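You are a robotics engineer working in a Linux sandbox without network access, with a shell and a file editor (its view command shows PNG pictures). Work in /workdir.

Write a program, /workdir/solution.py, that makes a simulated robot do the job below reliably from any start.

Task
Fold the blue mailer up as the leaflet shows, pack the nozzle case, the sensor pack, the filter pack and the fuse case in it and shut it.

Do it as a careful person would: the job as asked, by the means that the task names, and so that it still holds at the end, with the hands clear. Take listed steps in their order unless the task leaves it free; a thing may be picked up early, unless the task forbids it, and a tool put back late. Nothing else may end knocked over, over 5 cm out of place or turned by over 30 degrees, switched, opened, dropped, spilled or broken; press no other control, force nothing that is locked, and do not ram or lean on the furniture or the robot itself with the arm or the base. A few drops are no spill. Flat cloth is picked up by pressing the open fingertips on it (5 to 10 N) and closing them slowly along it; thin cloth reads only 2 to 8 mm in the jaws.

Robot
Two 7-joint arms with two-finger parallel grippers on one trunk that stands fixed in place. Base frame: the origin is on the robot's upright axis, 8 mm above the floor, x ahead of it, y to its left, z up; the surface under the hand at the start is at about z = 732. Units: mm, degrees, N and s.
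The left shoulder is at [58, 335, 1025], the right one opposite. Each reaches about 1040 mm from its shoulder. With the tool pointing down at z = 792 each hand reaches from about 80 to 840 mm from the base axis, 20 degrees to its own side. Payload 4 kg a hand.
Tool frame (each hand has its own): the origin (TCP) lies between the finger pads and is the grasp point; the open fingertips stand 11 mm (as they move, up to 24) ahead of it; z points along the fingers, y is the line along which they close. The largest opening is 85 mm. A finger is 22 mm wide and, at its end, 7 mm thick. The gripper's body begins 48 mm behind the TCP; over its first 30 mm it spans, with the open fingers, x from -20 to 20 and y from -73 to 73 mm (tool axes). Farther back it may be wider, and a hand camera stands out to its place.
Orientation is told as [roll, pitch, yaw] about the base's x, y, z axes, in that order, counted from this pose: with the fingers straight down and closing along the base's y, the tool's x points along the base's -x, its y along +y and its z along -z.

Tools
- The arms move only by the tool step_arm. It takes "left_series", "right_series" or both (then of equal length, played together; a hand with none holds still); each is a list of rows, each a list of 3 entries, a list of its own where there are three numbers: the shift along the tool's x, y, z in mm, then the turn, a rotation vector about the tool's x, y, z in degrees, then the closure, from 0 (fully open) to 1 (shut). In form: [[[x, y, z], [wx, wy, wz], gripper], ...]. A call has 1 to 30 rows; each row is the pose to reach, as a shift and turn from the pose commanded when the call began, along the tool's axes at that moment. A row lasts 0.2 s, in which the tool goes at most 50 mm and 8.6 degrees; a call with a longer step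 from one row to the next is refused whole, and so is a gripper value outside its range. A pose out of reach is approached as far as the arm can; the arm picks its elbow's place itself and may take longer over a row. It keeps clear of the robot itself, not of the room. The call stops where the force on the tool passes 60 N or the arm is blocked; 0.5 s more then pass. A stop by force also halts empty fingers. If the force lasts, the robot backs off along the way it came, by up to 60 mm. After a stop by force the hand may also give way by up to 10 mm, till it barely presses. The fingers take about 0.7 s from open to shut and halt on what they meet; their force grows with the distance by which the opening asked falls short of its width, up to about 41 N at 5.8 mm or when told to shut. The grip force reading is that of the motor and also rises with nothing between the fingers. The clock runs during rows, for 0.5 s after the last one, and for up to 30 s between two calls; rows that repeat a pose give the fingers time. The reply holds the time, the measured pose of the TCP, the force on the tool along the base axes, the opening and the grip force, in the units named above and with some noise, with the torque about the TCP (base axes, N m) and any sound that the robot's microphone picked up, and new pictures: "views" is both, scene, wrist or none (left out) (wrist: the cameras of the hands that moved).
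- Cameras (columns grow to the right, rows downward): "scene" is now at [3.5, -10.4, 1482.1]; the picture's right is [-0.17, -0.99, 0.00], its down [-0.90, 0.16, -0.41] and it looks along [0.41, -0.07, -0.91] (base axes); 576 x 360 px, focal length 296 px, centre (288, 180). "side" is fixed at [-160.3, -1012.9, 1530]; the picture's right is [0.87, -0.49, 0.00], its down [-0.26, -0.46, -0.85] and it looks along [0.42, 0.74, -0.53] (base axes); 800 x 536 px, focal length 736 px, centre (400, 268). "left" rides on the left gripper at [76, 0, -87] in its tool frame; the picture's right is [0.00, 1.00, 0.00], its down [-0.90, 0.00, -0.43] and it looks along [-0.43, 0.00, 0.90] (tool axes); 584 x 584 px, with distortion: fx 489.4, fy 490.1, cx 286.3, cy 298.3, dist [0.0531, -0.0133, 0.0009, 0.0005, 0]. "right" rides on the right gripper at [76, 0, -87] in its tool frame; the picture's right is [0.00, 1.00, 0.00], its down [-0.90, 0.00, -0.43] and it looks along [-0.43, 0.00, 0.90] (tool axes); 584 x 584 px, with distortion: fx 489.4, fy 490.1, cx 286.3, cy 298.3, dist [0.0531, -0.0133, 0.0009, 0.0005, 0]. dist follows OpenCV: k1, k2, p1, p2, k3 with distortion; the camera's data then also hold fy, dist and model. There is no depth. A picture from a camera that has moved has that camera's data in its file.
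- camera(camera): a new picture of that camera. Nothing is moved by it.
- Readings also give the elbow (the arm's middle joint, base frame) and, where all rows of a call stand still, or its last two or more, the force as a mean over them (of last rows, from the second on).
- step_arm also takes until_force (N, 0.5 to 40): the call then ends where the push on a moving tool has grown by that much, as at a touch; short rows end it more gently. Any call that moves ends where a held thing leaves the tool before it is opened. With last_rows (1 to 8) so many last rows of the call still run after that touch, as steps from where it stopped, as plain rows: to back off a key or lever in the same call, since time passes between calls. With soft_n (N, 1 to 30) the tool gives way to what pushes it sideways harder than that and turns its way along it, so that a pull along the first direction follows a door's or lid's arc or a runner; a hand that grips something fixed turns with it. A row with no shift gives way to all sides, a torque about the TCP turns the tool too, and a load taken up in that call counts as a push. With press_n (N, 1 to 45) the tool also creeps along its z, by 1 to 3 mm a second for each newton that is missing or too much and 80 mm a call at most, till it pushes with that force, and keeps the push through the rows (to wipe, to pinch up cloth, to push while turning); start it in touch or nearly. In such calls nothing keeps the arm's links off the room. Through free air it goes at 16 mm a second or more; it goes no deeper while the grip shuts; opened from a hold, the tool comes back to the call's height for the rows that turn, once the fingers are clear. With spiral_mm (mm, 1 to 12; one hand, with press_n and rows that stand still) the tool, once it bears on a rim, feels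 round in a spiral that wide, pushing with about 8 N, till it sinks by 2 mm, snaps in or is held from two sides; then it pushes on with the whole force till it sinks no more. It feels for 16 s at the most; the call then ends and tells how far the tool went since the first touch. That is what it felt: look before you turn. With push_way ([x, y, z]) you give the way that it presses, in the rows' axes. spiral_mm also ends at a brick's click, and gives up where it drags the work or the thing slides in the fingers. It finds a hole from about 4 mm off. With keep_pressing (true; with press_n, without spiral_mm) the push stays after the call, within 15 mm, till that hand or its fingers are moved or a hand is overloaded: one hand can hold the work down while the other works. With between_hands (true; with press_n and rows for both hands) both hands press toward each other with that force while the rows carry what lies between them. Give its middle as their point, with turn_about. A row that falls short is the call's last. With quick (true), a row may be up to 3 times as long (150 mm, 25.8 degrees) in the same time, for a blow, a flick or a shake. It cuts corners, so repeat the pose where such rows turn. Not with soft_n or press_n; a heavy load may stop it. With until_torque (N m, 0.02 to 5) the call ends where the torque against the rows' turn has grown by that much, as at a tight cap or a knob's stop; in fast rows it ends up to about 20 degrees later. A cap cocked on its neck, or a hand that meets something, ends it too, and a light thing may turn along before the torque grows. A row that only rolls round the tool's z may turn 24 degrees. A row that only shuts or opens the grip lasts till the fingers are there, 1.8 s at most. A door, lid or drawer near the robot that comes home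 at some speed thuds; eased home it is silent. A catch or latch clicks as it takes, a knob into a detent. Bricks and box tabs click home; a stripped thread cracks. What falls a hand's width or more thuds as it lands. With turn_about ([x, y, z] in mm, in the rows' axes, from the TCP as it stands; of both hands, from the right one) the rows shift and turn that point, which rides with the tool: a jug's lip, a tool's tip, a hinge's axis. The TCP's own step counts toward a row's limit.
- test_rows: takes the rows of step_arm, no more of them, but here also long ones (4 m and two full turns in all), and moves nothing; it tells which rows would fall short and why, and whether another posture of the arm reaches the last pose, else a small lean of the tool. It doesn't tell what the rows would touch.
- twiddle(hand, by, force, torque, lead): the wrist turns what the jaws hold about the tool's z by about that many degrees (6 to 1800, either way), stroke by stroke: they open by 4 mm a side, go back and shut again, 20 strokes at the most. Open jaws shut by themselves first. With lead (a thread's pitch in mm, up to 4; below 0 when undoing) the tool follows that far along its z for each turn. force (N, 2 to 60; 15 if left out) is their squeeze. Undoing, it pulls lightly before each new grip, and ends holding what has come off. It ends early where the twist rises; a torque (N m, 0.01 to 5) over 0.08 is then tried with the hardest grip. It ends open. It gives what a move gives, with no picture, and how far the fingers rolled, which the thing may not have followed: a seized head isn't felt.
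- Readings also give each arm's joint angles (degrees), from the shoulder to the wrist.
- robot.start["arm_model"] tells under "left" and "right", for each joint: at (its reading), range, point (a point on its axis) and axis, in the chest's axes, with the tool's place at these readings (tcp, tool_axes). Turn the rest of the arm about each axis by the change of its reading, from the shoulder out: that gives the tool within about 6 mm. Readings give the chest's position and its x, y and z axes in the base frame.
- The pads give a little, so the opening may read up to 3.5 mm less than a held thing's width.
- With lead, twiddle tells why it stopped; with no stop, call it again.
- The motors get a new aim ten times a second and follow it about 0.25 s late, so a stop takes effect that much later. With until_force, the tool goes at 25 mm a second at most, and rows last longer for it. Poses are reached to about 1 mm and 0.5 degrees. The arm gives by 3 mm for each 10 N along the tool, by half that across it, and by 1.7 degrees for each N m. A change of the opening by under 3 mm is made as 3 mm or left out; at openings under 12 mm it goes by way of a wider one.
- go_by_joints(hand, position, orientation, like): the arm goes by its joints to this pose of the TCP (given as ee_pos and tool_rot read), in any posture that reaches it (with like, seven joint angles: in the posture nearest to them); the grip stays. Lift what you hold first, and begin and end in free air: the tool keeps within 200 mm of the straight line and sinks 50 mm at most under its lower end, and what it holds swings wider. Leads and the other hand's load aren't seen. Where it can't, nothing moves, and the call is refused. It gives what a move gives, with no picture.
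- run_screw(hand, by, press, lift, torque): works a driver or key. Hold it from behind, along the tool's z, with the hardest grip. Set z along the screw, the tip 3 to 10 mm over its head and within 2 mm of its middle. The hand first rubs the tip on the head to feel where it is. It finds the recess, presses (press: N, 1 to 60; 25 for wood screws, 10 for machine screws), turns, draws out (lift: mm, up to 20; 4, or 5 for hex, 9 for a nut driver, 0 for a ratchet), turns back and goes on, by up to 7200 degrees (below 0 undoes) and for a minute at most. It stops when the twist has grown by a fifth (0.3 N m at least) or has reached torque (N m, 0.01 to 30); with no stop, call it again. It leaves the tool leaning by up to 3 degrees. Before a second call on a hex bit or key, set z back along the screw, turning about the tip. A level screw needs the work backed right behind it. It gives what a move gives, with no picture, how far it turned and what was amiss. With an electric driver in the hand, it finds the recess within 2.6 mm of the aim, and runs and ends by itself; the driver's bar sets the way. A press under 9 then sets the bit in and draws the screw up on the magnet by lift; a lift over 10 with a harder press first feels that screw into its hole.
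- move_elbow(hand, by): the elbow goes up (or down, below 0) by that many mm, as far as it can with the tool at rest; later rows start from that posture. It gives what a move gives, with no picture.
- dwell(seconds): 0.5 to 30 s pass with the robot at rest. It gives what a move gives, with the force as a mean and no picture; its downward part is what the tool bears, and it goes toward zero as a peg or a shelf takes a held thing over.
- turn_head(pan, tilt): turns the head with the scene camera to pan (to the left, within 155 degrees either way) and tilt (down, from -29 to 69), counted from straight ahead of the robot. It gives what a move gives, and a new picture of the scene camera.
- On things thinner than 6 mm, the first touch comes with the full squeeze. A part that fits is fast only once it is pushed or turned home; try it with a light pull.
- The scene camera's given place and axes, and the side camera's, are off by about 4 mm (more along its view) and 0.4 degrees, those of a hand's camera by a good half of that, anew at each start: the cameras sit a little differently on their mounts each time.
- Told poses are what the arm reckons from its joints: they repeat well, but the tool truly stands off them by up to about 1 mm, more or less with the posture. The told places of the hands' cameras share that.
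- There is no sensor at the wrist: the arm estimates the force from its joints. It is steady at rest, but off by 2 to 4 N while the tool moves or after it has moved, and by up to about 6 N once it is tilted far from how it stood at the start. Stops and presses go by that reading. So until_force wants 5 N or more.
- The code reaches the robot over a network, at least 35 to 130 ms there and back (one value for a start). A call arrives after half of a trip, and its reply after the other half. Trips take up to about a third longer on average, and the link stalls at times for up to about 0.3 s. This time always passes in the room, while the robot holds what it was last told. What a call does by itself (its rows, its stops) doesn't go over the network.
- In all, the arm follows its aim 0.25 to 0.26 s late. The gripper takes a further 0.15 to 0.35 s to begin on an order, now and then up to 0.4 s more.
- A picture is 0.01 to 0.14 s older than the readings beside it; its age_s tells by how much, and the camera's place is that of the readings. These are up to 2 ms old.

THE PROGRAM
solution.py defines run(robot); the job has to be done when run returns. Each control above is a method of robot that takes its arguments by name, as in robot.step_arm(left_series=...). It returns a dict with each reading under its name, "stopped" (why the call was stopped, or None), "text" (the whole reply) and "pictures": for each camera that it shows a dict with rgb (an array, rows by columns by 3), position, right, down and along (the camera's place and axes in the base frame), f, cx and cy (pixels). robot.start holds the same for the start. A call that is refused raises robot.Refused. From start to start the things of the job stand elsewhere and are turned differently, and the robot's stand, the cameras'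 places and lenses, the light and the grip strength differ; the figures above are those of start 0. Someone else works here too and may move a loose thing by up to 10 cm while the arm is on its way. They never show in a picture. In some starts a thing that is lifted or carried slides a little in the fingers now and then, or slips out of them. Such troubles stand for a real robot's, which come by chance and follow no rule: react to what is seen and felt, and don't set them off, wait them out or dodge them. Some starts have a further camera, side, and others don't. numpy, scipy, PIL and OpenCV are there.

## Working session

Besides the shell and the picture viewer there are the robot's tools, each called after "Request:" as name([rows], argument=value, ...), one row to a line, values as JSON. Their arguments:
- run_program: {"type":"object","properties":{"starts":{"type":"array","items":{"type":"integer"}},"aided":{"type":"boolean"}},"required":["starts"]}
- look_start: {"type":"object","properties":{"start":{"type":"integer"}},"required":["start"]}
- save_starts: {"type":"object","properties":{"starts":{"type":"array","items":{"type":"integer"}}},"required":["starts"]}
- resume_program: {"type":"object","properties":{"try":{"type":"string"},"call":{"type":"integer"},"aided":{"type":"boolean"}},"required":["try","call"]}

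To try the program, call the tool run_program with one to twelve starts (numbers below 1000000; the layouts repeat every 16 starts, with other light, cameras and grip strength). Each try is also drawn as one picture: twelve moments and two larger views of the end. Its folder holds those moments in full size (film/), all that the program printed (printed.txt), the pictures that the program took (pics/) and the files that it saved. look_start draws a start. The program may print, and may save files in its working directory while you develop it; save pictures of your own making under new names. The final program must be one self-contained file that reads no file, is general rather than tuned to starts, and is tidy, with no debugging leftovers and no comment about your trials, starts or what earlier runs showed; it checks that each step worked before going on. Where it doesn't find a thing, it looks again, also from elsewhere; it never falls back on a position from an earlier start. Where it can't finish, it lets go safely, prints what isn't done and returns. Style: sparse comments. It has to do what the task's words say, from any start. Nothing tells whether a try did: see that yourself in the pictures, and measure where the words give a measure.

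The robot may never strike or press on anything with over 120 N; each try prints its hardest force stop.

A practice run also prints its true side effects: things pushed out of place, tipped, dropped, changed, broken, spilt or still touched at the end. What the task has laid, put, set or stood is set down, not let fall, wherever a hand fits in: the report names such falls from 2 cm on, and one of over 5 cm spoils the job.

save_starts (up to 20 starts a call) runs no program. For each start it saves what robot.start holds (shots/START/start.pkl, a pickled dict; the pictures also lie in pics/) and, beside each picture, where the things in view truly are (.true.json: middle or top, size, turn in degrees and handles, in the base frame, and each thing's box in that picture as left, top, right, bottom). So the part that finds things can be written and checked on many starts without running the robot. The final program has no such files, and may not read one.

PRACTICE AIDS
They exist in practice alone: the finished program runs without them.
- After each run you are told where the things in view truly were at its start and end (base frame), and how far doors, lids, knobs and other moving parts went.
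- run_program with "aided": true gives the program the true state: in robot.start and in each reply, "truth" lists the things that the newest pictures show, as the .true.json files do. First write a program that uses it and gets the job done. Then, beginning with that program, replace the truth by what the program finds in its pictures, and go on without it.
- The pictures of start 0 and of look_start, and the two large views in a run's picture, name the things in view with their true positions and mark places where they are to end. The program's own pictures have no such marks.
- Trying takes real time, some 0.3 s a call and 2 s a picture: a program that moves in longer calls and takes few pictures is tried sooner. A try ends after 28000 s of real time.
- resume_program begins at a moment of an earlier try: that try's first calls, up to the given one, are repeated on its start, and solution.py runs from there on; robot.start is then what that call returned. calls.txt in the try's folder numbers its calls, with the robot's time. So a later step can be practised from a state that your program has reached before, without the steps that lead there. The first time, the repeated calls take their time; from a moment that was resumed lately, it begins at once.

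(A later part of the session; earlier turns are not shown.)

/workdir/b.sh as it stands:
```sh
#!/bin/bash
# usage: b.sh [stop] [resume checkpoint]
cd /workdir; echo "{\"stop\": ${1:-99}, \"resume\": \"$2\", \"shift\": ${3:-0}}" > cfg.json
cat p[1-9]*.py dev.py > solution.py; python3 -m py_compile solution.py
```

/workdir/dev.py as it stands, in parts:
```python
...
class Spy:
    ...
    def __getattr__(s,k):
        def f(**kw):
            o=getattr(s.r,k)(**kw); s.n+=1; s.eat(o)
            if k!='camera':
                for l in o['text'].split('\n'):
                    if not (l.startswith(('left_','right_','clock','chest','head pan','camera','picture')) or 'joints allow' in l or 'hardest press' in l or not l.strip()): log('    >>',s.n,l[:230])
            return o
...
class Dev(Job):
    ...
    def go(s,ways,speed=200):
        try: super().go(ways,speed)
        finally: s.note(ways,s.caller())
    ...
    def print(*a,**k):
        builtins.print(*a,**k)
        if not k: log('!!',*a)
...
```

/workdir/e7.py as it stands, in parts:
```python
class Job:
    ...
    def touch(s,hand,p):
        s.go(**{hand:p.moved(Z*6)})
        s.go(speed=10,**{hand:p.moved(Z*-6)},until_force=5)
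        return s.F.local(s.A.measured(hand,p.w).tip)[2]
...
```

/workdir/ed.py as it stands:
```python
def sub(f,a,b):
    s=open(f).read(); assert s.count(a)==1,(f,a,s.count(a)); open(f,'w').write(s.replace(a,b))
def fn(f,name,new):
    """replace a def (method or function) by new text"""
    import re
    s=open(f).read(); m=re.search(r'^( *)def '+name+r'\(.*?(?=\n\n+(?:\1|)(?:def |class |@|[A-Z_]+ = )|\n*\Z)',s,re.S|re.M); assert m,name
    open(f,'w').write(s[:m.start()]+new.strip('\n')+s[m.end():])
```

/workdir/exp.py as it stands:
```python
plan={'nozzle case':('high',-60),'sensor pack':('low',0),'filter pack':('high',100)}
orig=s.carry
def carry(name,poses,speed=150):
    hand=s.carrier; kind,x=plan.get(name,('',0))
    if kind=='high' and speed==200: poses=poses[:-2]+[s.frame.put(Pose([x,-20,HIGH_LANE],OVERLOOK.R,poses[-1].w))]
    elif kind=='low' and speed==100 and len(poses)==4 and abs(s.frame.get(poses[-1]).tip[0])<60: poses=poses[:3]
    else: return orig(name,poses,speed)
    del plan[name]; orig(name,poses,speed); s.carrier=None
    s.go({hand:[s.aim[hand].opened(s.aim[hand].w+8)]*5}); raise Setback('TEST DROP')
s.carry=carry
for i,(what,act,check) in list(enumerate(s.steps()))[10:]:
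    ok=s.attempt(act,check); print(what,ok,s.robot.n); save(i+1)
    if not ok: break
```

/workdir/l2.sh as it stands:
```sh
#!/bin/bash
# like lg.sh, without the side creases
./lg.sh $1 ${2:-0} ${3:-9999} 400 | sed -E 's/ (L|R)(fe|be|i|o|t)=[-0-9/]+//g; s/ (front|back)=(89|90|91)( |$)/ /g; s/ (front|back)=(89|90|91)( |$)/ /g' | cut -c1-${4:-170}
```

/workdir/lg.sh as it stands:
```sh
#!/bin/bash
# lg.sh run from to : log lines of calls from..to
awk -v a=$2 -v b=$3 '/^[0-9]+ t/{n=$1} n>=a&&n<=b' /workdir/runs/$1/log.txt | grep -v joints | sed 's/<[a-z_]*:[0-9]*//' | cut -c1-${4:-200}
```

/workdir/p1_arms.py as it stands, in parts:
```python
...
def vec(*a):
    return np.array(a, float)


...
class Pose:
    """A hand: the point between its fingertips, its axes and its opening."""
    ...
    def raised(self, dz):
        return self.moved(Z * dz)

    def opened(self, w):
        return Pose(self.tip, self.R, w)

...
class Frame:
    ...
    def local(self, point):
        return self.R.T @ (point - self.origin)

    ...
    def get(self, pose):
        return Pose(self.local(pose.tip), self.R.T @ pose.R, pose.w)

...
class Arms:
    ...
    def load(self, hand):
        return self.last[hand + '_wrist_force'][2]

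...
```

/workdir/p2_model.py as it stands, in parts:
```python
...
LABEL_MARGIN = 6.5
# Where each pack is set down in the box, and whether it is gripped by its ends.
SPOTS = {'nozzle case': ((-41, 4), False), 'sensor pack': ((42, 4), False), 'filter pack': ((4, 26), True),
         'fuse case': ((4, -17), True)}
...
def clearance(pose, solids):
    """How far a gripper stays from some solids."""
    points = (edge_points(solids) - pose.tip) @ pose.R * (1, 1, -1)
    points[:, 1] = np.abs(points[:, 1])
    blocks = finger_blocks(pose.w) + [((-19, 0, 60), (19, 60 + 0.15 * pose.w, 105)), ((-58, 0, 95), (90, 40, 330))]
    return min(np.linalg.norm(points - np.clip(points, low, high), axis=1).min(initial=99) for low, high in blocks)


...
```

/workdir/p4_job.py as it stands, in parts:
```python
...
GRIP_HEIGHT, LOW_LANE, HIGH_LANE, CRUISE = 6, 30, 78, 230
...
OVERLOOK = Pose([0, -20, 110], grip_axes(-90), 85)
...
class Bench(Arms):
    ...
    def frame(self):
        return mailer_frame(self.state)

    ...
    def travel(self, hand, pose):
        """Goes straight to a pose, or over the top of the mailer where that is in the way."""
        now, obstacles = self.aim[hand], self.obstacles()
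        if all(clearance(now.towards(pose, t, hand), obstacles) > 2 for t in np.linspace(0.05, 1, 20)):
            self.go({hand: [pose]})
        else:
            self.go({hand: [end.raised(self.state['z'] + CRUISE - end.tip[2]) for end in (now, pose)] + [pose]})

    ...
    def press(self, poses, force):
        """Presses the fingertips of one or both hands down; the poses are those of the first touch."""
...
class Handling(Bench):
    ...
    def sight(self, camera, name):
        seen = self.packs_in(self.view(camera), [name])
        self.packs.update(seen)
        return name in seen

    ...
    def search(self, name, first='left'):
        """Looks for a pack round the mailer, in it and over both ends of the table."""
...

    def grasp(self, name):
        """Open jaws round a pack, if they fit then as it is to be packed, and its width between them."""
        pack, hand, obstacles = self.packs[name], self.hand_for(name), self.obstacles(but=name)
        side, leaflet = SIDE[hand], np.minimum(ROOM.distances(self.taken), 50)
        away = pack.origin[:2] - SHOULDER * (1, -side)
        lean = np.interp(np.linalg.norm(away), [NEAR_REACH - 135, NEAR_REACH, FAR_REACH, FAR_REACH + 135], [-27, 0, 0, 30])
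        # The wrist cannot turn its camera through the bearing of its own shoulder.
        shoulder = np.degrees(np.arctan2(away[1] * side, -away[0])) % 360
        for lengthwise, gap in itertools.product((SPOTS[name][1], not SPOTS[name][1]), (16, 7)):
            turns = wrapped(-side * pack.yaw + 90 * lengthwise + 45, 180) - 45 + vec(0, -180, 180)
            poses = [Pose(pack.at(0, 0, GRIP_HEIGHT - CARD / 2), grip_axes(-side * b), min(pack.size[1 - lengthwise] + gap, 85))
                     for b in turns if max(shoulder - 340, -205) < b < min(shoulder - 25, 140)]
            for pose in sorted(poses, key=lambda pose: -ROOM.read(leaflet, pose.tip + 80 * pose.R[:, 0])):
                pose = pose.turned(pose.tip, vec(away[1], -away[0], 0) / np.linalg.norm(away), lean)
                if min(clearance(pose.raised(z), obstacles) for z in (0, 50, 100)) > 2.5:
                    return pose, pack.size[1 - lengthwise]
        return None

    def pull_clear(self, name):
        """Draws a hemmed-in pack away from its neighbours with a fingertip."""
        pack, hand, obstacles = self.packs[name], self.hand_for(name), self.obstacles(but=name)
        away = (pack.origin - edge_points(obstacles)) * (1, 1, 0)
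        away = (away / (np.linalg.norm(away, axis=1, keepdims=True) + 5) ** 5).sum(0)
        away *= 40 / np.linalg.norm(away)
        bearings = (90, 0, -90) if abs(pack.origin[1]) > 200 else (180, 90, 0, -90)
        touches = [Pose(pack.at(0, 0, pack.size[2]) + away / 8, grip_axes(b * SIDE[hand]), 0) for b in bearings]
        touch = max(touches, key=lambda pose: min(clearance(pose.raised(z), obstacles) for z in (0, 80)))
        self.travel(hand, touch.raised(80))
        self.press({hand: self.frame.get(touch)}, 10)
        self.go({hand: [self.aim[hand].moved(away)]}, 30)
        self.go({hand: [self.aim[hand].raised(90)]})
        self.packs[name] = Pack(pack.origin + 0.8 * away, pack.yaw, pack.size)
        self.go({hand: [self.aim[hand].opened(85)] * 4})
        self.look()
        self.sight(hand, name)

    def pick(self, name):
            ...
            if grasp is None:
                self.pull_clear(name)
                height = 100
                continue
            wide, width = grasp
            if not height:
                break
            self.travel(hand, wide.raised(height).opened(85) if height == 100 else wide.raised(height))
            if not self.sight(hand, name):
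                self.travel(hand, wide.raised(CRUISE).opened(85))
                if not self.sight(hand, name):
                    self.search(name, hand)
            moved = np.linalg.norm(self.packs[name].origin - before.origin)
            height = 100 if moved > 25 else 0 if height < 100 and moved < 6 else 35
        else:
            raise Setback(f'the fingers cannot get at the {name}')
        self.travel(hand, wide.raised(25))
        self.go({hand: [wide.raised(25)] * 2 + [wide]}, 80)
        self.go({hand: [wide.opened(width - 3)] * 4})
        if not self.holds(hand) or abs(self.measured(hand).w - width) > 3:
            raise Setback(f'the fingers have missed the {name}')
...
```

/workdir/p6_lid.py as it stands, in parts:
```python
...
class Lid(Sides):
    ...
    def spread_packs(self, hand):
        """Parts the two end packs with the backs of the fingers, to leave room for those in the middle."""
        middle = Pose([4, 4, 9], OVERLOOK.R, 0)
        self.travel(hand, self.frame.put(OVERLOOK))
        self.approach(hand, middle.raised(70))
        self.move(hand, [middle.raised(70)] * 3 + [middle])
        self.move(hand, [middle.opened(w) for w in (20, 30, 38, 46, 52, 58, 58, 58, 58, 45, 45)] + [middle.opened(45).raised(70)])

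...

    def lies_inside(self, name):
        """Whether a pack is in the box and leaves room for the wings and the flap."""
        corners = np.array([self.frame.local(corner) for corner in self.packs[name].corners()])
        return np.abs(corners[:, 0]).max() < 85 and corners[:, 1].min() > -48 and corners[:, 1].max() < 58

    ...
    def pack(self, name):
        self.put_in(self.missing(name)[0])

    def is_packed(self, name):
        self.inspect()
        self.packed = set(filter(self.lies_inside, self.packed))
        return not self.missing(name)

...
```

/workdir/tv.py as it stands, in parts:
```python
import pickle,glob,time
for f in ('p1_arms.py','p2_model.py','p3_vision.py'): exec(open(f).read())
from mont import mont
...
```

```bash
cd /workdir && cat > l4.sh <<'E'
#!/bin/bash
./l2.sh ${1:-$(ls runs | tail -1)} ${2:-0} ${3:-9999} 175 | grep -v -E "LOOK|stand_by" | sed -E 's/ (Lw|Rw|lid|flap)=[-0-9]+//g; s/; the commanded.*//; s/ M-?[0-4],-?[0-4] y-?[0-2]( |$)/ /'
E
chmod +x l4.sh; ./l4.sh "" 315 345; echo ...; ./l4.sh "" 407 455
```

```text
315 t503 carry:3 |l -59.0,-18.8,78.6 w36.0 F-2,-1,1 
    ~~ 316 nozzle case 427,51,815 -> 427,50,747 tilt 0
316 t504 carry:6 |l -58.9,-18.9,79.3 w40.9 F-0,-0,1 
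!! Setback: TEST DROP
317 t506 withdraw:10 |r 156.6,-15.6,228.6 w85.0 F0,1,-0 
318 t509 withdraw:10 |l -58.0,-18.3,190.7 w40.9 F-3,-1,-0 
  SEE 323 s fus 533,-301 e-3,1 sen 365,446 e2,-0 fil 418,-315 e-3,2
324 t523 travel:4 |l -53.0,-19.4,96.8 w0.0 F-1,1,1 
325 t524 press:2 |l -54.1,-18.9,22.2 w0.0 F0,1,0 
326 t525 press:6 |l -54.0,-18.5,18.9 w0.0 F-5,-1,14 
    ~~ 327 nozzle case 427,50,747 -> 426,12,747 tilt 0
327 t527 pull_clear:11 |l -16.1,-21.5,18.8 w0.0 F-5,2,12 
328 t528 pull_clear:12 |l -14.1,-23.7,103.7 w0.0 F0,2,-1 
329 t530 pull_clear:14 |l -14.3,-24.2,102.9 w85.0 F-0,2,2 
  SEE 333 l noz 424,12 e-0,1
334 t534 travel:4 |l -18.5,-22.0,107.3 w85.0 F-0,0,0 
  SEE 335 l noz 423,12 e-1,1
336 t535 travel:4 |l -18.2,-22.6,41.9 w52.1 F-1,1,0 
  SEE 337 l noz 422,11 e-2,0
338 t537 travel:4 |l -18.0,-23.4,32.6 w52.1 F-2,1,1 
339 t538 pick:24 |l -17.7,-23.0,6.9 w52.1 F-1,1,-0 
340 t539 pick:25 |l -18.0,-22.6,8.1 w36.0 F-2,1,-0 
    ~~ 344 nozzle case 425,10,747 -> 422,192,770 tilt 1
    ~~ 345 nozzle case 422,192,770 -> 452,33,818 tilt 1
345 t550 carry:3 |l -40.0,4.7,79.2 w36.0 F1,1,-1 
  SLIDE -3.2 -2.4,0.3,-3.3 tilt 1
    ~~ 349 nozzle case 453,33,818 -> 449,33,757 tilt 1
...
407 t631 carry:3 |r 101.2,-18.9,77.3 w55.5 F2,0,-1 
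    ~~ 408 filter pack 432,-109,815 -> 434,-160,744 tilt 180
408 t633 carry:6 |r 101.4,-18.8,76.1 w61.1 F1,0,-0 
!! Setback: TEST DROP
409 t634 withdraw:10 |l -161.1,-0.0,232.1 w85.0 F1,2,-0 
410 t638 withdraw:10 |r 101.6,-17.4,185.2 w61.1 F1,0,-1 
417 t656 travel:4 |r 105.4,-18.6,94.6 w0.0 F0,1,2 
    >> 418 stops so far: 1, the hardest at 82 N
    >> 418 stopped in row 3 (right hand): the force on the tool passed its limit at 82 N (the readings are from after the stop)
418 t657 press:2 |r 103.5,-16.3,54.4 w0.0 F0,-1,6 
!! Setback: stopped in row 3 (right hand): the force on the tool passed its limit at 82 N (the readings are from after the stop)
    >> 419 stops so far: 1, the hardest at 82 N
419 t659 withdraw:10 |l -162.9,-0.8,231.4 w85.0 F1,1,1 
    >> 420 stops so far: 1, the hardest at 82 N
420 t662 withdraw:10 |r 103.6,-17.6,164.0 w0.0 F1,1,0 
    >> 421 stops so far: 1, the hardest at 82 N
    >> 422 stops so far: 1, the hardest at 82 N
    >> 426 stops so far: 1, the hardest at 82 N
    >> 427 stops so far: 1, the hardest at 82 N
427 t680 travel:4 |r 109.6,-21.2,95.0 w0.0 F0,1,-1 
    >> 428 stops so far: 2, the hardest at 82 N
    >> 428 stopped in row 3 (right hand): the force on the tool passed its limit at 74 N (the readings are from after the stop)
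428 t682 press:2 |r 109.4,-19.3,52.6 w6.8 F2,-0,4 
!! Setback: stopped in row 3 (right hand): the force on the tool passed its limit at 74 N (the readings are from after the stop)
    >> 429 stops so far: 2, the hardest at 82 N
429 t683 withdraw:10 |l -158.9,-3.3,230.0 w85.0 F-2,0,1 
    >> 430 stops so far: 2, the hardest at 82 N
430 t686 withdraw:10 |r 107.3,-19.7,163.3 w0.0 F1,-0,1 
    >> 431 stops so far: 2, the hardest at 82 N
    >> 432 stops so far: 2, the hardest at 82 N
    >> 436 stops so far: 2, the hardest at 82 N
    >> 437 stops so far: 2, the hardest at 82 N
437 t704 travel:4 |r 111.9,-21.2,95.8 w0.0 F1,-1,1 
    >> 438 stops so far: 2, the hardest at 82 N
438 t705 press:2 |r 112.0,-21.3,20.6 w0.0 F1,-1,1 
    >> 439 stops so far: 2, the hardest at 82 N
439 t706 press:6 |r 110.5,-21.0,20.2 w0.0 F4,-5,18 
    ~~ 440 filter pack 434,-160,744 -> 433,-187,744 tilt 180
    >> 440 stops so far: 2, the hardest at 82 N
440 t708 pull_clear:11 |r 152.4,-21.9,12.4 w0.0 F-0,0,-2 
    >> 441 stops so far: 2, the hardest at 82 N
441 t709 pull_clear:12 |r 151.4,-22.2,102.5 w0.0 F2,0,-1 
    >> 442 stops so far: 2, the hardest at 82 N
442 t711 pull_clear:14 |r 151.5,-22.5,101.9 w85.0 F0,-0,-0 
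  SEE 446 r fil 434,-187 e1,0
    >> 447 stops so far: 2, the hardest at 82 N
447 t717 travel:4 |r 187.1,-20.7,106.0 w85.0 F-1,-0,1 
  SEE 448 r fil 432,-186 e-1,1
    >> 449 stops so far: 2, the hardest at 82 N
449 t719 travel:4 |r 187.4,-21.8,41.4 w72.5 F1,-0,-1 
  SEE 450 r fil 433,-187 e-0,0
    >> 451 stops so far: 2, the hardest at 82 N
451 t720 travel:4 |r 188.1,-21.8,30.9 w72.5 F2,1,1 
    >> 452 stops so far: 2, the hardest at 82 N
452 t722 pick:24 |r 188.2,-22.0,6.1 w72.5 F1,-1,0 
    >> 453 stops so far: 2, the hardest at 82 N
453 t723 pick:25 |r 188.1,-22.0,6.7 w55.5 F1,1,-2 
    ~~ 457 filter pack 434,-186,744 -> 435,-197,768 tilt 180
    >> 457 stops so far: 2, the hardest at 82 N
    ~~ 458 filter pack 435,-197,768 -> 451,0,816 tilt 180
    >> 458 stops so far: 2, the hardest at 82 N
```

```bash
cd /workdir && python3 - <<'E'
from ed import *
sub('p4_job.py',"""    def grasp(self, name):""",'''    def relocate(self, name, hand, near):
        self.travel(hand, near.raised(self.state['z'] + CRUISE - near.tip[2]).opened(85))
        if not self.sight(hand, name):
            self.search(name, hand)

    def grasp(self, name):''')
sub('p4_job.py',"""            if not self.sight(hand, name):
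                self.travel(hand, wide.raised(CRUISE).opened(85))
                if not self.sight(hand, name):
                    self.search(name, hand)
""","""            if not self.sight(hand, name):
                self.relocate(name, hand, wide)
""")
sub('p4_job.py',"""        self.travel(hand, touch.raised(80))
        self.press({hand: self.frame.get(touch)}, 10)
""","""        self.relocate(name, hand, touch)
        if np.linalg.norm(self.packs[name].origin - pack.origin) > 6 or not clearance(touch, obstacles):
            return
        self.go({hand: [touch.raised(80), touch.raised(8)]}, 80)
        self.press({hand: self.frame.get(touch)}, 10)
""")
sub('dev.py',"'joints allow' in l","'joints allow' in l or 'stops so far' in l")
E
sed -i "s/^plan=.*/plan={'filter pack':('high',100),'fuse case':('high',-30)}/; s/\[10:\]/[12:]/" exp.py; ./b.sh 99 runs/074_start3/cp12.pkl
```

```text
(no output)
```

Request:
resume_program(try="074_start3", call=368, aided=true)

```text
start 3: the program ran to its end; ended at 1122 s after 340 calls; force stops 0; side effects: none; picture: runs/078_start3/film.png
truly, at the start (base frame, mm): blue mailer middle [442.0, 14.0, 738.0], turned -126.0 degrees; nozzle case middle [497.0, 453.0, 744.0], turned 24.0 degrees; blue mailer inside top [445.0, 11.0, 739.0], turned -126.0 degrees; sensor pack middle [363.0, 446.0, 745.0], turned 120.0 degrees; filter pack middle [439.0, -247.0, 744.0], turned 44.0 degrees; fuse case middle [536.0, -302.0, 744.0], turned -31.0 degrees; blue mailer lid middle [579.0, -84.0, 738.0], turned to -0.0 degrees (shut 90.0, open 0.0); blue mailer back wall middle [511.0, -36.0, 738.0], turned to -0.0 degrees (shut 90.0, open 0.0); blue mailer right lid wing middle [517.0, -173.0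, 738.0], turned to 0.0 degrees (shut 90.0, open 0.0); blue mailer right back ear middle [441.0, -132.0, 738.0], turned to 0.0 degrees (shut 90.0, open 0.0); blue mailer tuck flap middle [644.0, -131.0, 738.0], turned to -0.0 degrees (shut 90.0, open 0.0); blue mailer left lid wing middle [643.0, 3.0, 738.0], turned to 0.0 degrees (shut 90.0, open 0.0); blue mailer right outer wall middle [368.0, -90.0, 738.0], turned to -0.0 degrees (shut 90.0, open 0.0); blue mailer left back ear middle [580.0, 62.0, 738.0], turned to 0.0 degrees (shut 90.0, open 0.0); blue mailer right wall top middle [350.0, -116.0, 738.0], turned to 0.0 degrees (shut 90.0, open 0.0); blue mailer right inner wall middle [331.0, -141.0, 738.0], turned to 0.0 degrees (shut 90.0, open 0.0)
truly, at the end (base frame, mm): blue mailer middle [449.0, 28.0, 738.0], turned -89.0 degrees; nozzle case middle [450.0, 23.0, 747.0], turned -165.0 degrees; blue mailer inside top [453.0, 28.0, 739.0], turned -89.0 degrees; sensor pack middle [419.0, 332.0, 745.0], turned -5.0 degrees; filter pack middle [420.0, -316.0, 744.0], turned 15.0 degrees; fuse case middle [536.0, -302.0, 744.0], turned -31.0 degrees; blue mailer left lid wing middle [513.0, 121.0, 853.0], turned to 77.7 degrees (shut 90.0, open 0.0); blue mailer right lid wing middle [517.0, -55.0, 854.0], turned to 96.2 degrees (shut 90.0, open 0.0); blue mailer right wall top middle [451.0, -68.0, 795.0], turned to 93.0 degrees (shut 90.0, open 0.0); blue mailer left wall top middle [446.0, 123.0, 794.0], turned to 93.9 degrees (shut 90.0, open 0.0); blue mailer tuck flap middle [550.0, 30.0, 913.0], turned to 51.4 degrees (shut 90.0, open 0.0); blue mailer right outer wall middle [451.0, -71.0, 766.0], turned to 89.5 degrees (shut 90.0, open 0.0); blue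 mailer left outer wall middle [446.0, 126.0, 766.0], turned to 89.5 degrees (shut 90.0, open 0.0); blue mailer right inner wall middle [451.0, -64.0, 766.0], turned to 86.3 degrees (shut 90.0, open 0.0); blue mailer right front ear middle [419.0, -68.0, 765.0], turned to 89.5 degrees (shut 90.0, open 0.0); blue mailer left inner wall middle [446.0, 119.0, 766.0], turned to 85.4 degrees (shut 90.0, open 0.0)
truly, parts that move: blue mailer lid turns from 90 (shut) to 0 (open) degrees: -0 at the start, -29.1 to -0 on the way, -29 at the end; blue mailer back wall turns from 90 (shut) to 0 (open) degrees: -0 at the start, -0 to 89.5 on the way, 89.5 at the end; blue mailer right lid wing turns from 90 (shut) to 0 (open) degrees: 0 at the start, 0 to 96.4 on the way, 96.2 at the end; blue mailer right back ear turns from 90 (shut) to 0 (open) degrees: 0 at the start, 0 to 89.5 on the way, 89.5 at the end; blue mailer tuck flap turns from 90 (shut) to 0 (open) degrees: -0 at the start, -0 to 51.5 on the way, 51.4 at the end; blue mailer left lid wing turns from 90 (shut) to 0 (open) degrees: 0 at the start, 0 to 91.8 on the way, 77.7 at the end; blue mailer right outer wall turns from 90 (shut) to 0 (open) degrees: -0 at the start, -0 to 89.5 on the way, 89.5 at the end; blue mailer left back ear turns from 90 (shut) to 0 (open) degrees: 0 at the start, 0 to 89.5 on the way, 89.5 at the end
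Setback: the mailer has moved
Setback: the sensor pack is nowhere to be seen
Setback: the sensor pack is nowhere to be seen
Setback: something lies under the sensor pack
Setback: stopped in row 5 (left hand): the held thing left the tool; the commanded pose is now the measured one
Setback: something lies under the sensor pack
Setback: something lies under the sensor pack
Setback: something lies under the sensor pack
pack the filter pack False 708
```

```bash
cd /workdir && ./l4.sh "" 0 400 | head -50; grep -n CHECKPOINT runs/074_start3/log.txt | tail -5; python3 -c "
import pickle
for i in (10,11,12,13,14):
  d=pickle.load(open('runs/074_start3/cp%d.pkl'%i,'rb')); print(d['i'],d['n'],d['job']['packed'])"; cat cfg.json; head -c 600 runs/078_start3/calls.txt
```

```text
369 t579 travel:4 |r 306.7,-42.3,105.0 w85.0 F-1,0,-1 M-31,-0 y-1
  SEE 370 r fil 420,-316 e-1,1
371 t580 travel:4 |r 306.4,-42.4,40.7 w71.9 F-0,-0,0 M-31,-0 y-1
  SEE 372 r fil 420,-316 e-1,1
373 t582 travel:4 |r 306.5,-42.9,30.5 w71.9 F-0,0,-0 M-31,-0 y-1
374 t584 pick:22 |r 307.9,-42.4,5.5 w71.9 F1,0,0 M-31,-0 y-1
375 t586 pick:23 |r 306.7,-43.2,5.4 w55.5 F1,2,-0 M-31,-0 y-1
379 t588 carry:3 |r 337.6,-41.5,6.8 w55.5 F1,-0,-1 
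380 t590 set_aside:11 |r 337.5,-41.2,117.1 w85.0 F2,2,-1 
  SEE 381 r fil 419,-315 e-1,1
!! Setback: the mailer has moved
382 t593 withdraw:10 |l -286.1,-50.5,235.2 w84.9 F-2,0,0 
383 t596 withdraw:10 |r 337.0,-41.6,227.0 w85.0 F0,-1,-1 
389 t611 travel:4 |r 87.3,10.0,229.1 w85.0 F1,-0,-1 
  SEE 390 r noz 455,14 e0,-0 MISSED sensor pack
396 t621 travel:4 |r 157.6,-16.0,229.1 w85.0 F-0,0,-1 
  SEE 397 r noz 455,16 e0,2 MISSED sensor pack
399 t630 travel:4 |r 0.6,-18.3,108.5 w85.0 F1,-0,-1 
  SEE 400 r noz 456,14 e1,-0 MISSED sensor pack
268:== CHECKPOINT 10 call 303: pack the nozzle case
293:== CHECKPOINT 11 call 332: pack the sensor pack
324:== CHECKPOINT 12 call 368: pack the filter pack
348:== CHECKPOINT 13 call 396: pack the fuse case
372:== CHECKPOINT 14 call 424: shut the lid
10 303 set()
11 332 {'nozzle case'}
12 368 {'nozzle case', 'sensor pack'}
13 396 {'filter pack', 'nozzle case', 'sensor pack'}
14 424 {'filter pack', 'nozzle case', 'sensor pack', 'fuse case'}
{"stop": 99, "resume": "runs/074_start3/cp12.pkl", "shift": 0}
1 7.0 s go_by_joints
2 14.1 s go_by_joints
3 15.3 s turn_head
4 15.4 s camera
5 21.0 s step_arm
6 22.0 s dwell
7 22.1 s camera
8 22.2 s camera
9 27.5 s step_arm
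10 28.6 s dwell
11 28.6 s camera
12 28.7 s camera
13 31.7 s step_arm
14 32.8 s dwell
15 32.8 s camera
16 32.9 s camera
17 35.4 s step_arm
18 35.4 s camera
19 36.2 s step_arm
20 37.1 s step_arm
21 38.1 s step_arm
22 38.1 s camera
23 40.3 s step_arm
24 40.3 s camera
25 41.1 s step_arm
26 42.1 s step_arm
27 43.0 s step_arm
28 43.0 s camera
29 45.6 s step_arm
30 45.6 s camera
31 45.7 s camera
32 45.8 s camera
33 47.2 s dwell
34 53.6 s step
```

```bash
cd /workdir && python3 - <<'E'
from ed import *
fn('p6_lid.py','lies_inside','''
    def lies_well(self, name):
        """Whether a pack is in the box and leaves room for the other packs, the wings and the flap."""
        corners = np.array([self.frame.local(corner)[:2] for corner in self.packs[name].corners()])
        spot = vec(*SPOTS[name][0])
        inwards = (spot - corners.mean(0)) @ np.sign(spot - BOX_MIDDLE)
        return inwards < 8 and (corners > (-85, -48)).all() and (corners < (85, 58)).all()
''')
sub('p6_lid.py',"self.lies_inside","self.lies_well")
sub('p6_lid.py',"middle = Pose([4, 4, 9], OVERLOOK.R, 0)","middle = Pose([*BOX_MIDDLE, 9], OVERLOOK.R, 0)")
sub('p2_model.py',"# Where each pack is set down","BOX_MIDDLE = (4, 4)\n# Where each pack is set down")
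E
sed -i "s/\[12:\]/[10:]/" exp.py; ./b.sh 99 runs/074_start3/cp10.pkl
```

```text
(no output)
```

Request:
resume_program(try="074_start3", call=303, aided=true)

```text
start 3: the program ran to its end; ended at 1066 s after 409 calls; force stops 0; side effects: spare fuses was dropped, not set down; fuse case was let fall 5 cm into its place; picture: runs/079_start3/film.png
truly, at the start (base frame, mm): blue mailer middle [442.0, 14.0, 738.0], turned -126.0 degrees; nozzle case middle [497.0, 453.0, 744.0], turned 24.0 degrees; blue mailer inside top [445.0, 11.0, 739.0], turned -126.0 degrees; sensor pack middle [363.0, 446.0, 745.0], turned 120.0 degrees; filter pack middle [439.0, -247.0, 744.0], turned 44.0 degrees; fuse case middle [536.0, -302.0, 744.0], turned -31.0 degrees; blue mailer lid middle [579.0, -84.0, 738.0], turned to -0.0 degrees (shut 90.0, open 0.0); blue mailer back wall middle [511.0, -36.0, 738.0], turned to -0.0 degrees (shut 90.0, open 0.0); blue mailer right lid wing middle [517.0, -173.0, 738.0], turned to 0.0 degrees (shut 90.0, open 0.0); blue mailer right back ear middle [441.0, -132.0, 738.0], turned to 0.0 degrees (shut 90.0, open 0.0); blue mailer tuck flap middle [644.0, -131.0, 738.0], turned to -0.0 degrees (shut 90.0, open 0.0); blue mailer left lid wing middle [643.0, 3.0, 738.0], turned to 0.0 degrees (shut 90.0, open 0.0); blue mailer right outer wall middle [368.0, -90.0, 738.0], turned to -0.0 degrees (shut 90.0, open 0.0); blue mailer left back ear middle [580.0, 62.0, 738.0], turned to 0.0 degrees (shut 90.0, open 0.0); blue mailer right wall top middle [350.0, -116.0, 738.0], turned to 0.0 degrees (shut 90.0, open 0.0); blue mailer right inner wall middle [331.0, -141.0, 738.0], turned to 0.0 degrees (shut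 90.0, open 0.0)
truly, at the end (base frame, mm): blue mailer middle [436.0, 15.0, 738.0], turned -88.0 degrees; nozzle case middle [440.0, 87.0, 747.0], turned -178.0 degrees; blue mailer inside top [440.0, 15.0, 739.0], turned -88.0 degrees; sensor pack middle [442.0, -50.0, 748.0], turned 0.0 degrees; filter pack middle [464.0, 10.0, 747.0], turned 93.0 degrees; fuse case middle [405.0, 38.0, 747.0], turned -79.0 degrees; blue mailer left lid wing middle [499.0, 104.0, 854.0], turned to 91.8 degrees (shut 90.0, open 0.0); blue mailer right lid wing middle [506.0, -67.0, 854.0], turned to 96.3 degrees (shut 90.0, open 0.0); blue mailer right wall top middle [440.0, -80.0, 795.0], turned to 93.0 degrees (shut 90.0, open 0.0); blue mailer left wall top middle [432.0, 110.0, 795.0], turned to 84.1 degrees (shut 90.0, open 0.0); blue mailer tuck flap middle [538.0, 19.0, 913.0], turned to 51.4 degrees (shut 90.0, open 0.0); blue mailer right outer wall middle [440.0, -84.0, 766.0], turned to 89.5 degrees (shut 90.0, open 0.0); blue mailer right inner wall middle [440.0, -76.0, 766.0], turned to 86.3 degrees (shut 90.0, open 0.0); blue mailer right front ear middle [408.0, -82.0, 765.0], turned to 89.5 degrees (shut 90.0, open 0.0); blue mailer left outer wall middle [432.0, 113.0, 766.0], turned to 89.6 degrees (shut 90.0, open 0.0); blue mailer left inner wall middle [432.0, 107.0, 767.0], turned to 96.0 degrees (shut 90.0, open 0.0)
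truly, parts that move: blue mailer lid turns from 90 (shut) to 0 (open) degrees: -0 at the start, -29.1 to -0 on the way, -29.1 at the end; blue mailer back wall turns from 90 (shut) to 0 (open) degrees: -0 at the start, -0 to 89.5 on the way, 89.5 at the end; blue mailer right lid wing turns from 90 (shut) to 0 (open) degrees: 0 at the start, 0 to 96.4 on the way, 96.3 at the end; blue mailer right back ear turns from 90 (shut) to 0 (open) degrees: 0 at the start, 0 to 89.5 on the way, 89.5 at the end; blue mailer tuck flap turns from 90 (shut) to 0 (open) degrees: -0 at the start, -0 to 51.5 on the way, 51.4 at the end; blue mailer left lid wing turns from 90 (shut) to 0 (open) degrees: 0 at the start, 0 to 91.8 on the way, 91.8 at the end; blue mailer right outer wall turns from 90 (shut) to 0 (open) degrees: -0 at the start, -0 to 89.5 on the way, 89.5 at the end; blue mailer left back ear turns from 90 (shut) to 0 (open) degrees: 0 at the start, 0 to 89.5 on the way, 89.5 at the end
pack the nozzle case True 331
pack the sensor pack True 366
Setback: TEST DROP
pack the filter pack True 426
Setback: TEST DROP
Setback: the fuse case is nowhere to be seen
Setback: the fingers cannot get at the nozzle case
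Setback: the fingers cannot get at the nozzle case
Setback: the fingers cannot get at the nozzle case
Setback: the fingers cannot get at the nozzle case
Setback: the fingers cannot get at the nozzle case
Setback: the fingers cannot get at the nozzle case
pack the fuse case False 712
```

```bash
cd /workdir && rm exp.py; grep -h -B1 "Setback: stopped in row.*left the tool" runs/0[5-7]*/log.txt | grep "carry" | cut -c1-60; ./l4.sh "" 440 520 | grep -v -E "travel|MISSED" | head -40
```

```text
357 t579 carry:3 |l -315.2,-74.3,31.1 w33.5 F-0,-1,0 M1,-0 y
402 t619 carry:3 |l -353.8,31.7,30.5 w53.2 F-0,1,-1 M-1,1 y1
389 t626 carry:3 |l -223.5,89.3,29.8 w24.8 F1,0,-0 M-1,1 y1 
56 t80 carry:3 |r 158.2,384.4,29.6 w48.9 F0,-3,1 M-2,1 y-0 
333 t546 carry:3 |l -233.5,147.1,30.8 w33.5 F-1,2,-1 M-0,1 y
43 t62 carry:3 |l 72.5,-193.5,30.7 w25.2 F1,1,-0 M0,-0 y-0 
359 t596 carry:3 |l -212.2,-0.5,30.6 w33.6 F-1,0,-1 M-1,-0 y
392 t648 carry:3 |l -234.4,-5.8,30.0 w32.0 F-0,0,1 M-1,-0 y-
513 t839 carry:3 |r 203.2,7.8,28.6 w52.0 F-0,1,0 M-0,0 y-1 b
621 t985 carry:3 |l -290.4,-16.6,30.2 w24.8 F-1,0,1 
440 t690 withdraw:10 |r -27.7,-16.7,185.8 w59.5 F2,-0,-1 
  SEE 448 l noz 449,52 e-0,1 sen 454,-74 e0,-1 fus 423,-30 e1,-1
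  SEE 452 r noz 448,52 e-1,1 sen 453,-73 e-1,0 fus 420,-29 e-2,0
453 t725 pull_clear:12 |r 16.8,-26.4,24.6 w0.0 F2,-0,-1 
454 t726 press:2 |r 17.9,-26.4,21.4 w0.0 F1,-1,0 
455 t727 press:6 |r 16.5,-26.3,19.2 w0.0 F2,-3,15 
    ~~ 456 blue mailer 448,-8,738 -> 436,14,738 tilt 0
    ~~ 456 nozzle case 449,51,747 -> 437,74,747 tilt 0
    ~~ 456 sensor pack 454,-73,748 -> 442,-51,748 tilt 0
    ~~ 456 filter pack 476,-12,747 -> 465,10,747 tilt 180
    ~~ 456 fuse case 422,-29,747 -> 407,4,747 tilt 180
456 t729 pull_clear:14 |r -16.8,-39.5,19.3 w0.0 F6,2,12 M-22,-10 y-1 
457 t730 pull_clear:15 |r -19.5,-43.6,102.7 w0.0 F0,-1,-1 M-23,-10 y-1
458 t731 pull_clear:17 |r -18.9,-43.2,102.5 w85.0 F1,-1,0 M-23,-10 y-1
  SEE 462 r noz 437,75 e-0,1 sen 442,-51 e0,0 fus 405,4 e-2,-0
  SEE 466 l noz 437,75 e-0,1 sen 443,-51 e1,-0 fus 408,3 e1,-1
467 t749 pull_clear:12 |l 5.4,-28.4,26.5 w0.0 F1,-0,-2 
468 t750 press:2 |l 5.1,-28.0,23.1 w0.0 F-0,2,0 
469 t751 press:6 |l 4.8,-27.8,19.1 w0.0 F-3,-3,10 
    ~~ 470 nozzle case 437,74,747 -> 440,87,747 tilt 0
    ~~ 470 fuse case 407,4,747 -> 418,38,747 tilt 180
470 t753 pull_clear:14 |l -28.4,-15.0,19.0 w0.0 F3,1,9 
471 t754 pull_clear:15 |l -32.1,-15.1,103.2 w0.0 F-1,1,1 
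472 t756 pull_clear:17 |l -32.7,-15.0,103.7 w85.0 F1,1,-2 
  SEE 476 l noz 440,88 e0,1 fus 419,38 e1,0
  SEE 478 l sen 442,-52 e0,-1 noz 439,87 e-1,0 fus 418,39 e0,1
479 t762 pull_clear:12 |l -18.6,-15.1,25.7 w0.0 F-0,1,3 
480 t763 press:2 |l -19.0,-15.2,22.8 w0.0 F-1,-1,0 
481 t764 press:6 |l -19.0,-15.3,19.1 w0.0 F-2,-2,10 
    ~~ 482 fuse case 418,38,747 -> 407,0,747 tilt 180
482 t766 pull_clear:14 |l 18.5,-28.6,19.1 w0.0 F-1,4,8 
483 t767 pull_clear:15 |l 18.2,-31.3,104.5 w0.0 F-0,2,-0 
484 t769 pull_clear:17 |l 18.6,-31.2,103.7 w85.0 F0,-1,2 
  SEE 490 l noz 439,87 e-1,1 sen 443,-51 e1,0 fus 407,-1 e-0,-1
  SEE 494 r sen 442,-50 e-0,1 noz 439,87 e-1,1 fus 404,-1 e-3,-1
495 t788 pull_clear:12 |r 9.3,-28.0,24.5 w0.0 F0,-0,1 
496 t789 press:2 |r 9.2,-27.7,21.2 w0.0 F-1,1,1 
497 t790 press:6 |r 9.4,-27.4,19.3 w0.0 F3,-3,14 
    ~~ 498 fuse case 407,0,747 -> 405,38,747 tilt 180
498 t792 pull_clear:14 |r -29.2,-27.2,19.2 w0.0 F5,1,12 
```

```bash
cd /workdir && ls shots | tr '\n' ' '; cat p[1-9]*.py | awk 'length>120{print NR": "length": "$0}'; python3 lint.py | grep -v "unused local"; cat t2.py | head -30
```

```text
0 1 10 11 12 13 14 15 2 3 4 5 6 7 8 9 393: 122:         points, normals = np.c_[columns, rows][size > 0.1][:30000], (normals[size > 0.1] / size[size > 0.1, None])[:30000]
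458: 123:     return sum(view.vote[::2, ::2][filled(view.vote[::2, ::2].shape, [o / 2 for o in view.outlines(state, corners)])].sum()
569: 122:     hue, strength, light = cv2.split(cv2.cvtColor(cv2.GaussianBlur(np.float32(view.rgb), (0, 0), 0.8), cv2.COLOR_RGB2HSV))
571: 122:     return outlines_above(cv2.medianBlur(strength, 3), np.arange(0.08, 0.85, 0.06), 1200 if view.camera in HANDS else 120)
597: 125:                     apart, (x, y, yaw) = box_fit(view, state, outline, lambda x, y, yaw: pack(x, y, yaw + quarter).corners())
828: 123:         lean = np.interp(np.linalg.norm(away), [NEAR_REACH - 135, NEAR_REACH, FAR_REACH, FAR_REACH + 135], [-27, 0, 0, 30])
833: 128:             poses = [Pose(pack.at(0, 0, GRIP_HEIGHT - CARD / 2), grip_axes(-side * b), min(pack.size[1 - lengthwise] + gap, 85))
897: 124:             self.packs[name] = Pack([*self.aim[hand].tip[:2], self.state['z']], self.packs[name].yaw, self.packs[name].size)
923: 127:             self.state = refined([view], best_place(view, self.state, range(0, 360, 6)), {'x': 20, 'y': 20, 'z': 12, 'yaw': 6})
1030: 128:         down = Pose([*spot, self.state['z'] + GRIP_HEIGHT + 1], turn(Z, np.clip(bearing, -105, 105) - bearing) @ grip.R, grip.w)
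1096: 126:             return crease.finger(crease.face(angle, np.interp(angle, [15, 45], [54, 57])) - 13.5 * crease.along(slope), slope)
1204: 121:         self.move(hand, [pinch.opened(40).raised(12), pinch.opened(20).raised(4)] + [pinch.opened(12)] * 2 + [pinch] * 4)
1232: 125:             return top.finger(top.face(angle, np.interp(angle, [95, 165], [30, 34])), np.interp(angle, [100, 165], [45, 90]))
1258: 128:         up = [foot.finger(foot.face(angle, radius), 45) for angle, radius in ((25, 50), (45, 50), (65, 50), (90, 52), (90, 60))]
1401: 130:         self.move(hand, [middle.opened(w) for w in (20, 30, 38, 46, 52, 58, 58, 58, 58, 45, 45)] + [middle.opened(45).raised(70)])
1493: 121:         way = [(51, 22, 4, 42), (53, 37, 12, 42), (57, 45, 17, 42), (62, 46, 19, 42), (67, 45, 20, 42), (74, 40, 18, 42),
unused globals set()
undefined self. set()
unused attrs set()
long 16 lines 1566
exec(open('tv.py').read())
ims=[]
for f in sorted(glob.glob('runs/05[23]_*/shots.pkl')):
    S=pickle.load(open(f,'rb')); T=S[0][3]; t0=time.time(); st=pickle.load(open(f.replace('shots','state'),'rb'))
    cast={c:colour_cast(c,p['rgb']) for _,c,p,_,_ in S[:3]}
    V=[View(c,p,cast[c]) for _,c,p,_,_ in S]
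    top,big=table_map(V[0],st); im=np.uint8(V[0].laid_on(ROOM,V[0].rgb,st['z'],st))[:,:,::-1].copy(); im[~top]//=3; im[big,2]=255; ims.append(im)
    for v,names in [(V[0],list(PACKS))]+[(V[7+i],[n]) for i,n in enumerate(PACKS)]:
        R=labelled_packs(v,st,st['z'])
        if v.camera=='scene': R=[r for r in R if sampled(top,ROOM.cell(r[2].origin)[None,None])[0,0]>.5]
        for n in names:
            r=[q for q in R if q[1]==n]
            if not r: print(f,n,'NONE'); continue
            d,_,p,sides,h=r[0]; alt=[q[0] for q in r if np.linalg.norm(q[2].origin-p.origin)>20]
            print(v.camera[0],n[:3],'%.1f'%d,np.round(p.origin[:2]-T[n]['centre'][:2]).astype(int),'%.0f'%wrapped(p.yaw-T[n]['yaw'],180),(vec(*PACKS[n][:2])-sides).round(1),'h%.0f'%h,'ALT%.1f'%alt[0] if alt else '',end='|')
    print('%.1f'%(time.time()-t0))
mont(ims,'v/m1.png',4,380)
```

Request:
save_starts(starts=[5000,5001,5002,5003,5004,5005,5006,5007,5008,5009,5010,5011,5012,5013,5014,5015,5016,5017,5018,5019])

```text
shots/5000: start.pkl, pics/000_scene.true.json, pics/000_right.true.json, pics/000_left.true.json, pics/000_side.true.json
shots/5001: start.pkl, pics/000_scene.true.json, pics/000_right.true.json, pics/000_left.true.json, pics/000_side.true.json
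shots/5002: start.pkl, pics/000_scene.true.json, pics/000_right.true.json, pics/000_left.true.json, pics/000_side.true.json
shots/5003: start.pkl, pics/000_scene.true.json, pics/000_right.true.json, pics/000_left.true.json, pics/000_side.true.json
shots/5004: start.pkl, pics/000_scene.true.json, pics/000_right.true.json, pics/000_left.true.json, pics/000_side.true.json
shots/5005: start.pkl, pics/000_scene.true.json, pics/000_right.true.json, pics/000_left.true.json, pics/000_side.true.json
shots/5006: start.pkl, pics/000_scene.true.json, pics/000_right.true.json, pics/000_left.true.json, pics/000_side.true.json
shots/5007: start.pkl, pics/000_scene.true.json, pics/000_right.true.json, pics/000_left.true.json, pics/000_side.true.json
shots/5008: start.pkl, pics/000_scene.true.json, pics/000_right.true.json, pics/000_left.true.json, pics/000_side.true.json
shots/5009: start.pkl, pics/000_scene.true.json, pics/000_right.true.json, pics/000_left.true.json, pics/000_side.true.json
shots/5010: start.pkl, pics/000_scene.true.json, pics/000_right.true.json, pics/000_left.true.json, pics/000_side.true.json
shots/5011: start.pkl, pics/000_scene.true.json, pics/000_right.true.json, pics/000_left.true.json, pics/000_side.true.json
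shots/5012: start.pkl, pics/000_scene.true.json, pics/000_right.true.json, pics/000_left.true.json, pics/000_side.true.json
shots/5013: start.pkl, pics/000_scene.true.json, pics/000_right.true.json, pics/000_left.true.json, pics/000_side.true.json
shots/5014: start.pkl, pics/000_scene.true.json, pics/000_right.true.json, pics/000_left.true.json, pics/000_side.true.json
shots/5015: start.pkl, pics/000_scene.true.json, pics/000_right.true.json, pics/000_left.true.json, pics/000_side.true.json
shots/5016: start.pkl, pics/000_scene.true.json, pics/000_right.true.json, pics/000_left.true.json, pics/000_side.true.json
shots/5017: start.pkl, pics/000_scene.true.json, pics/000_right.true.json, pics/000_left.true.json, pics/000_side.true.json
shots/5018: start.pkl, pics/000_scene.true.json, pics/000_right.true.json, pics/000_left.true.json, pics/000_side.true.json
shots/5019: start.pkl, pics/000_scene.true.json, pics/000_right.true.json, pics/000_left.true.json, pics/000_side.true.json
```

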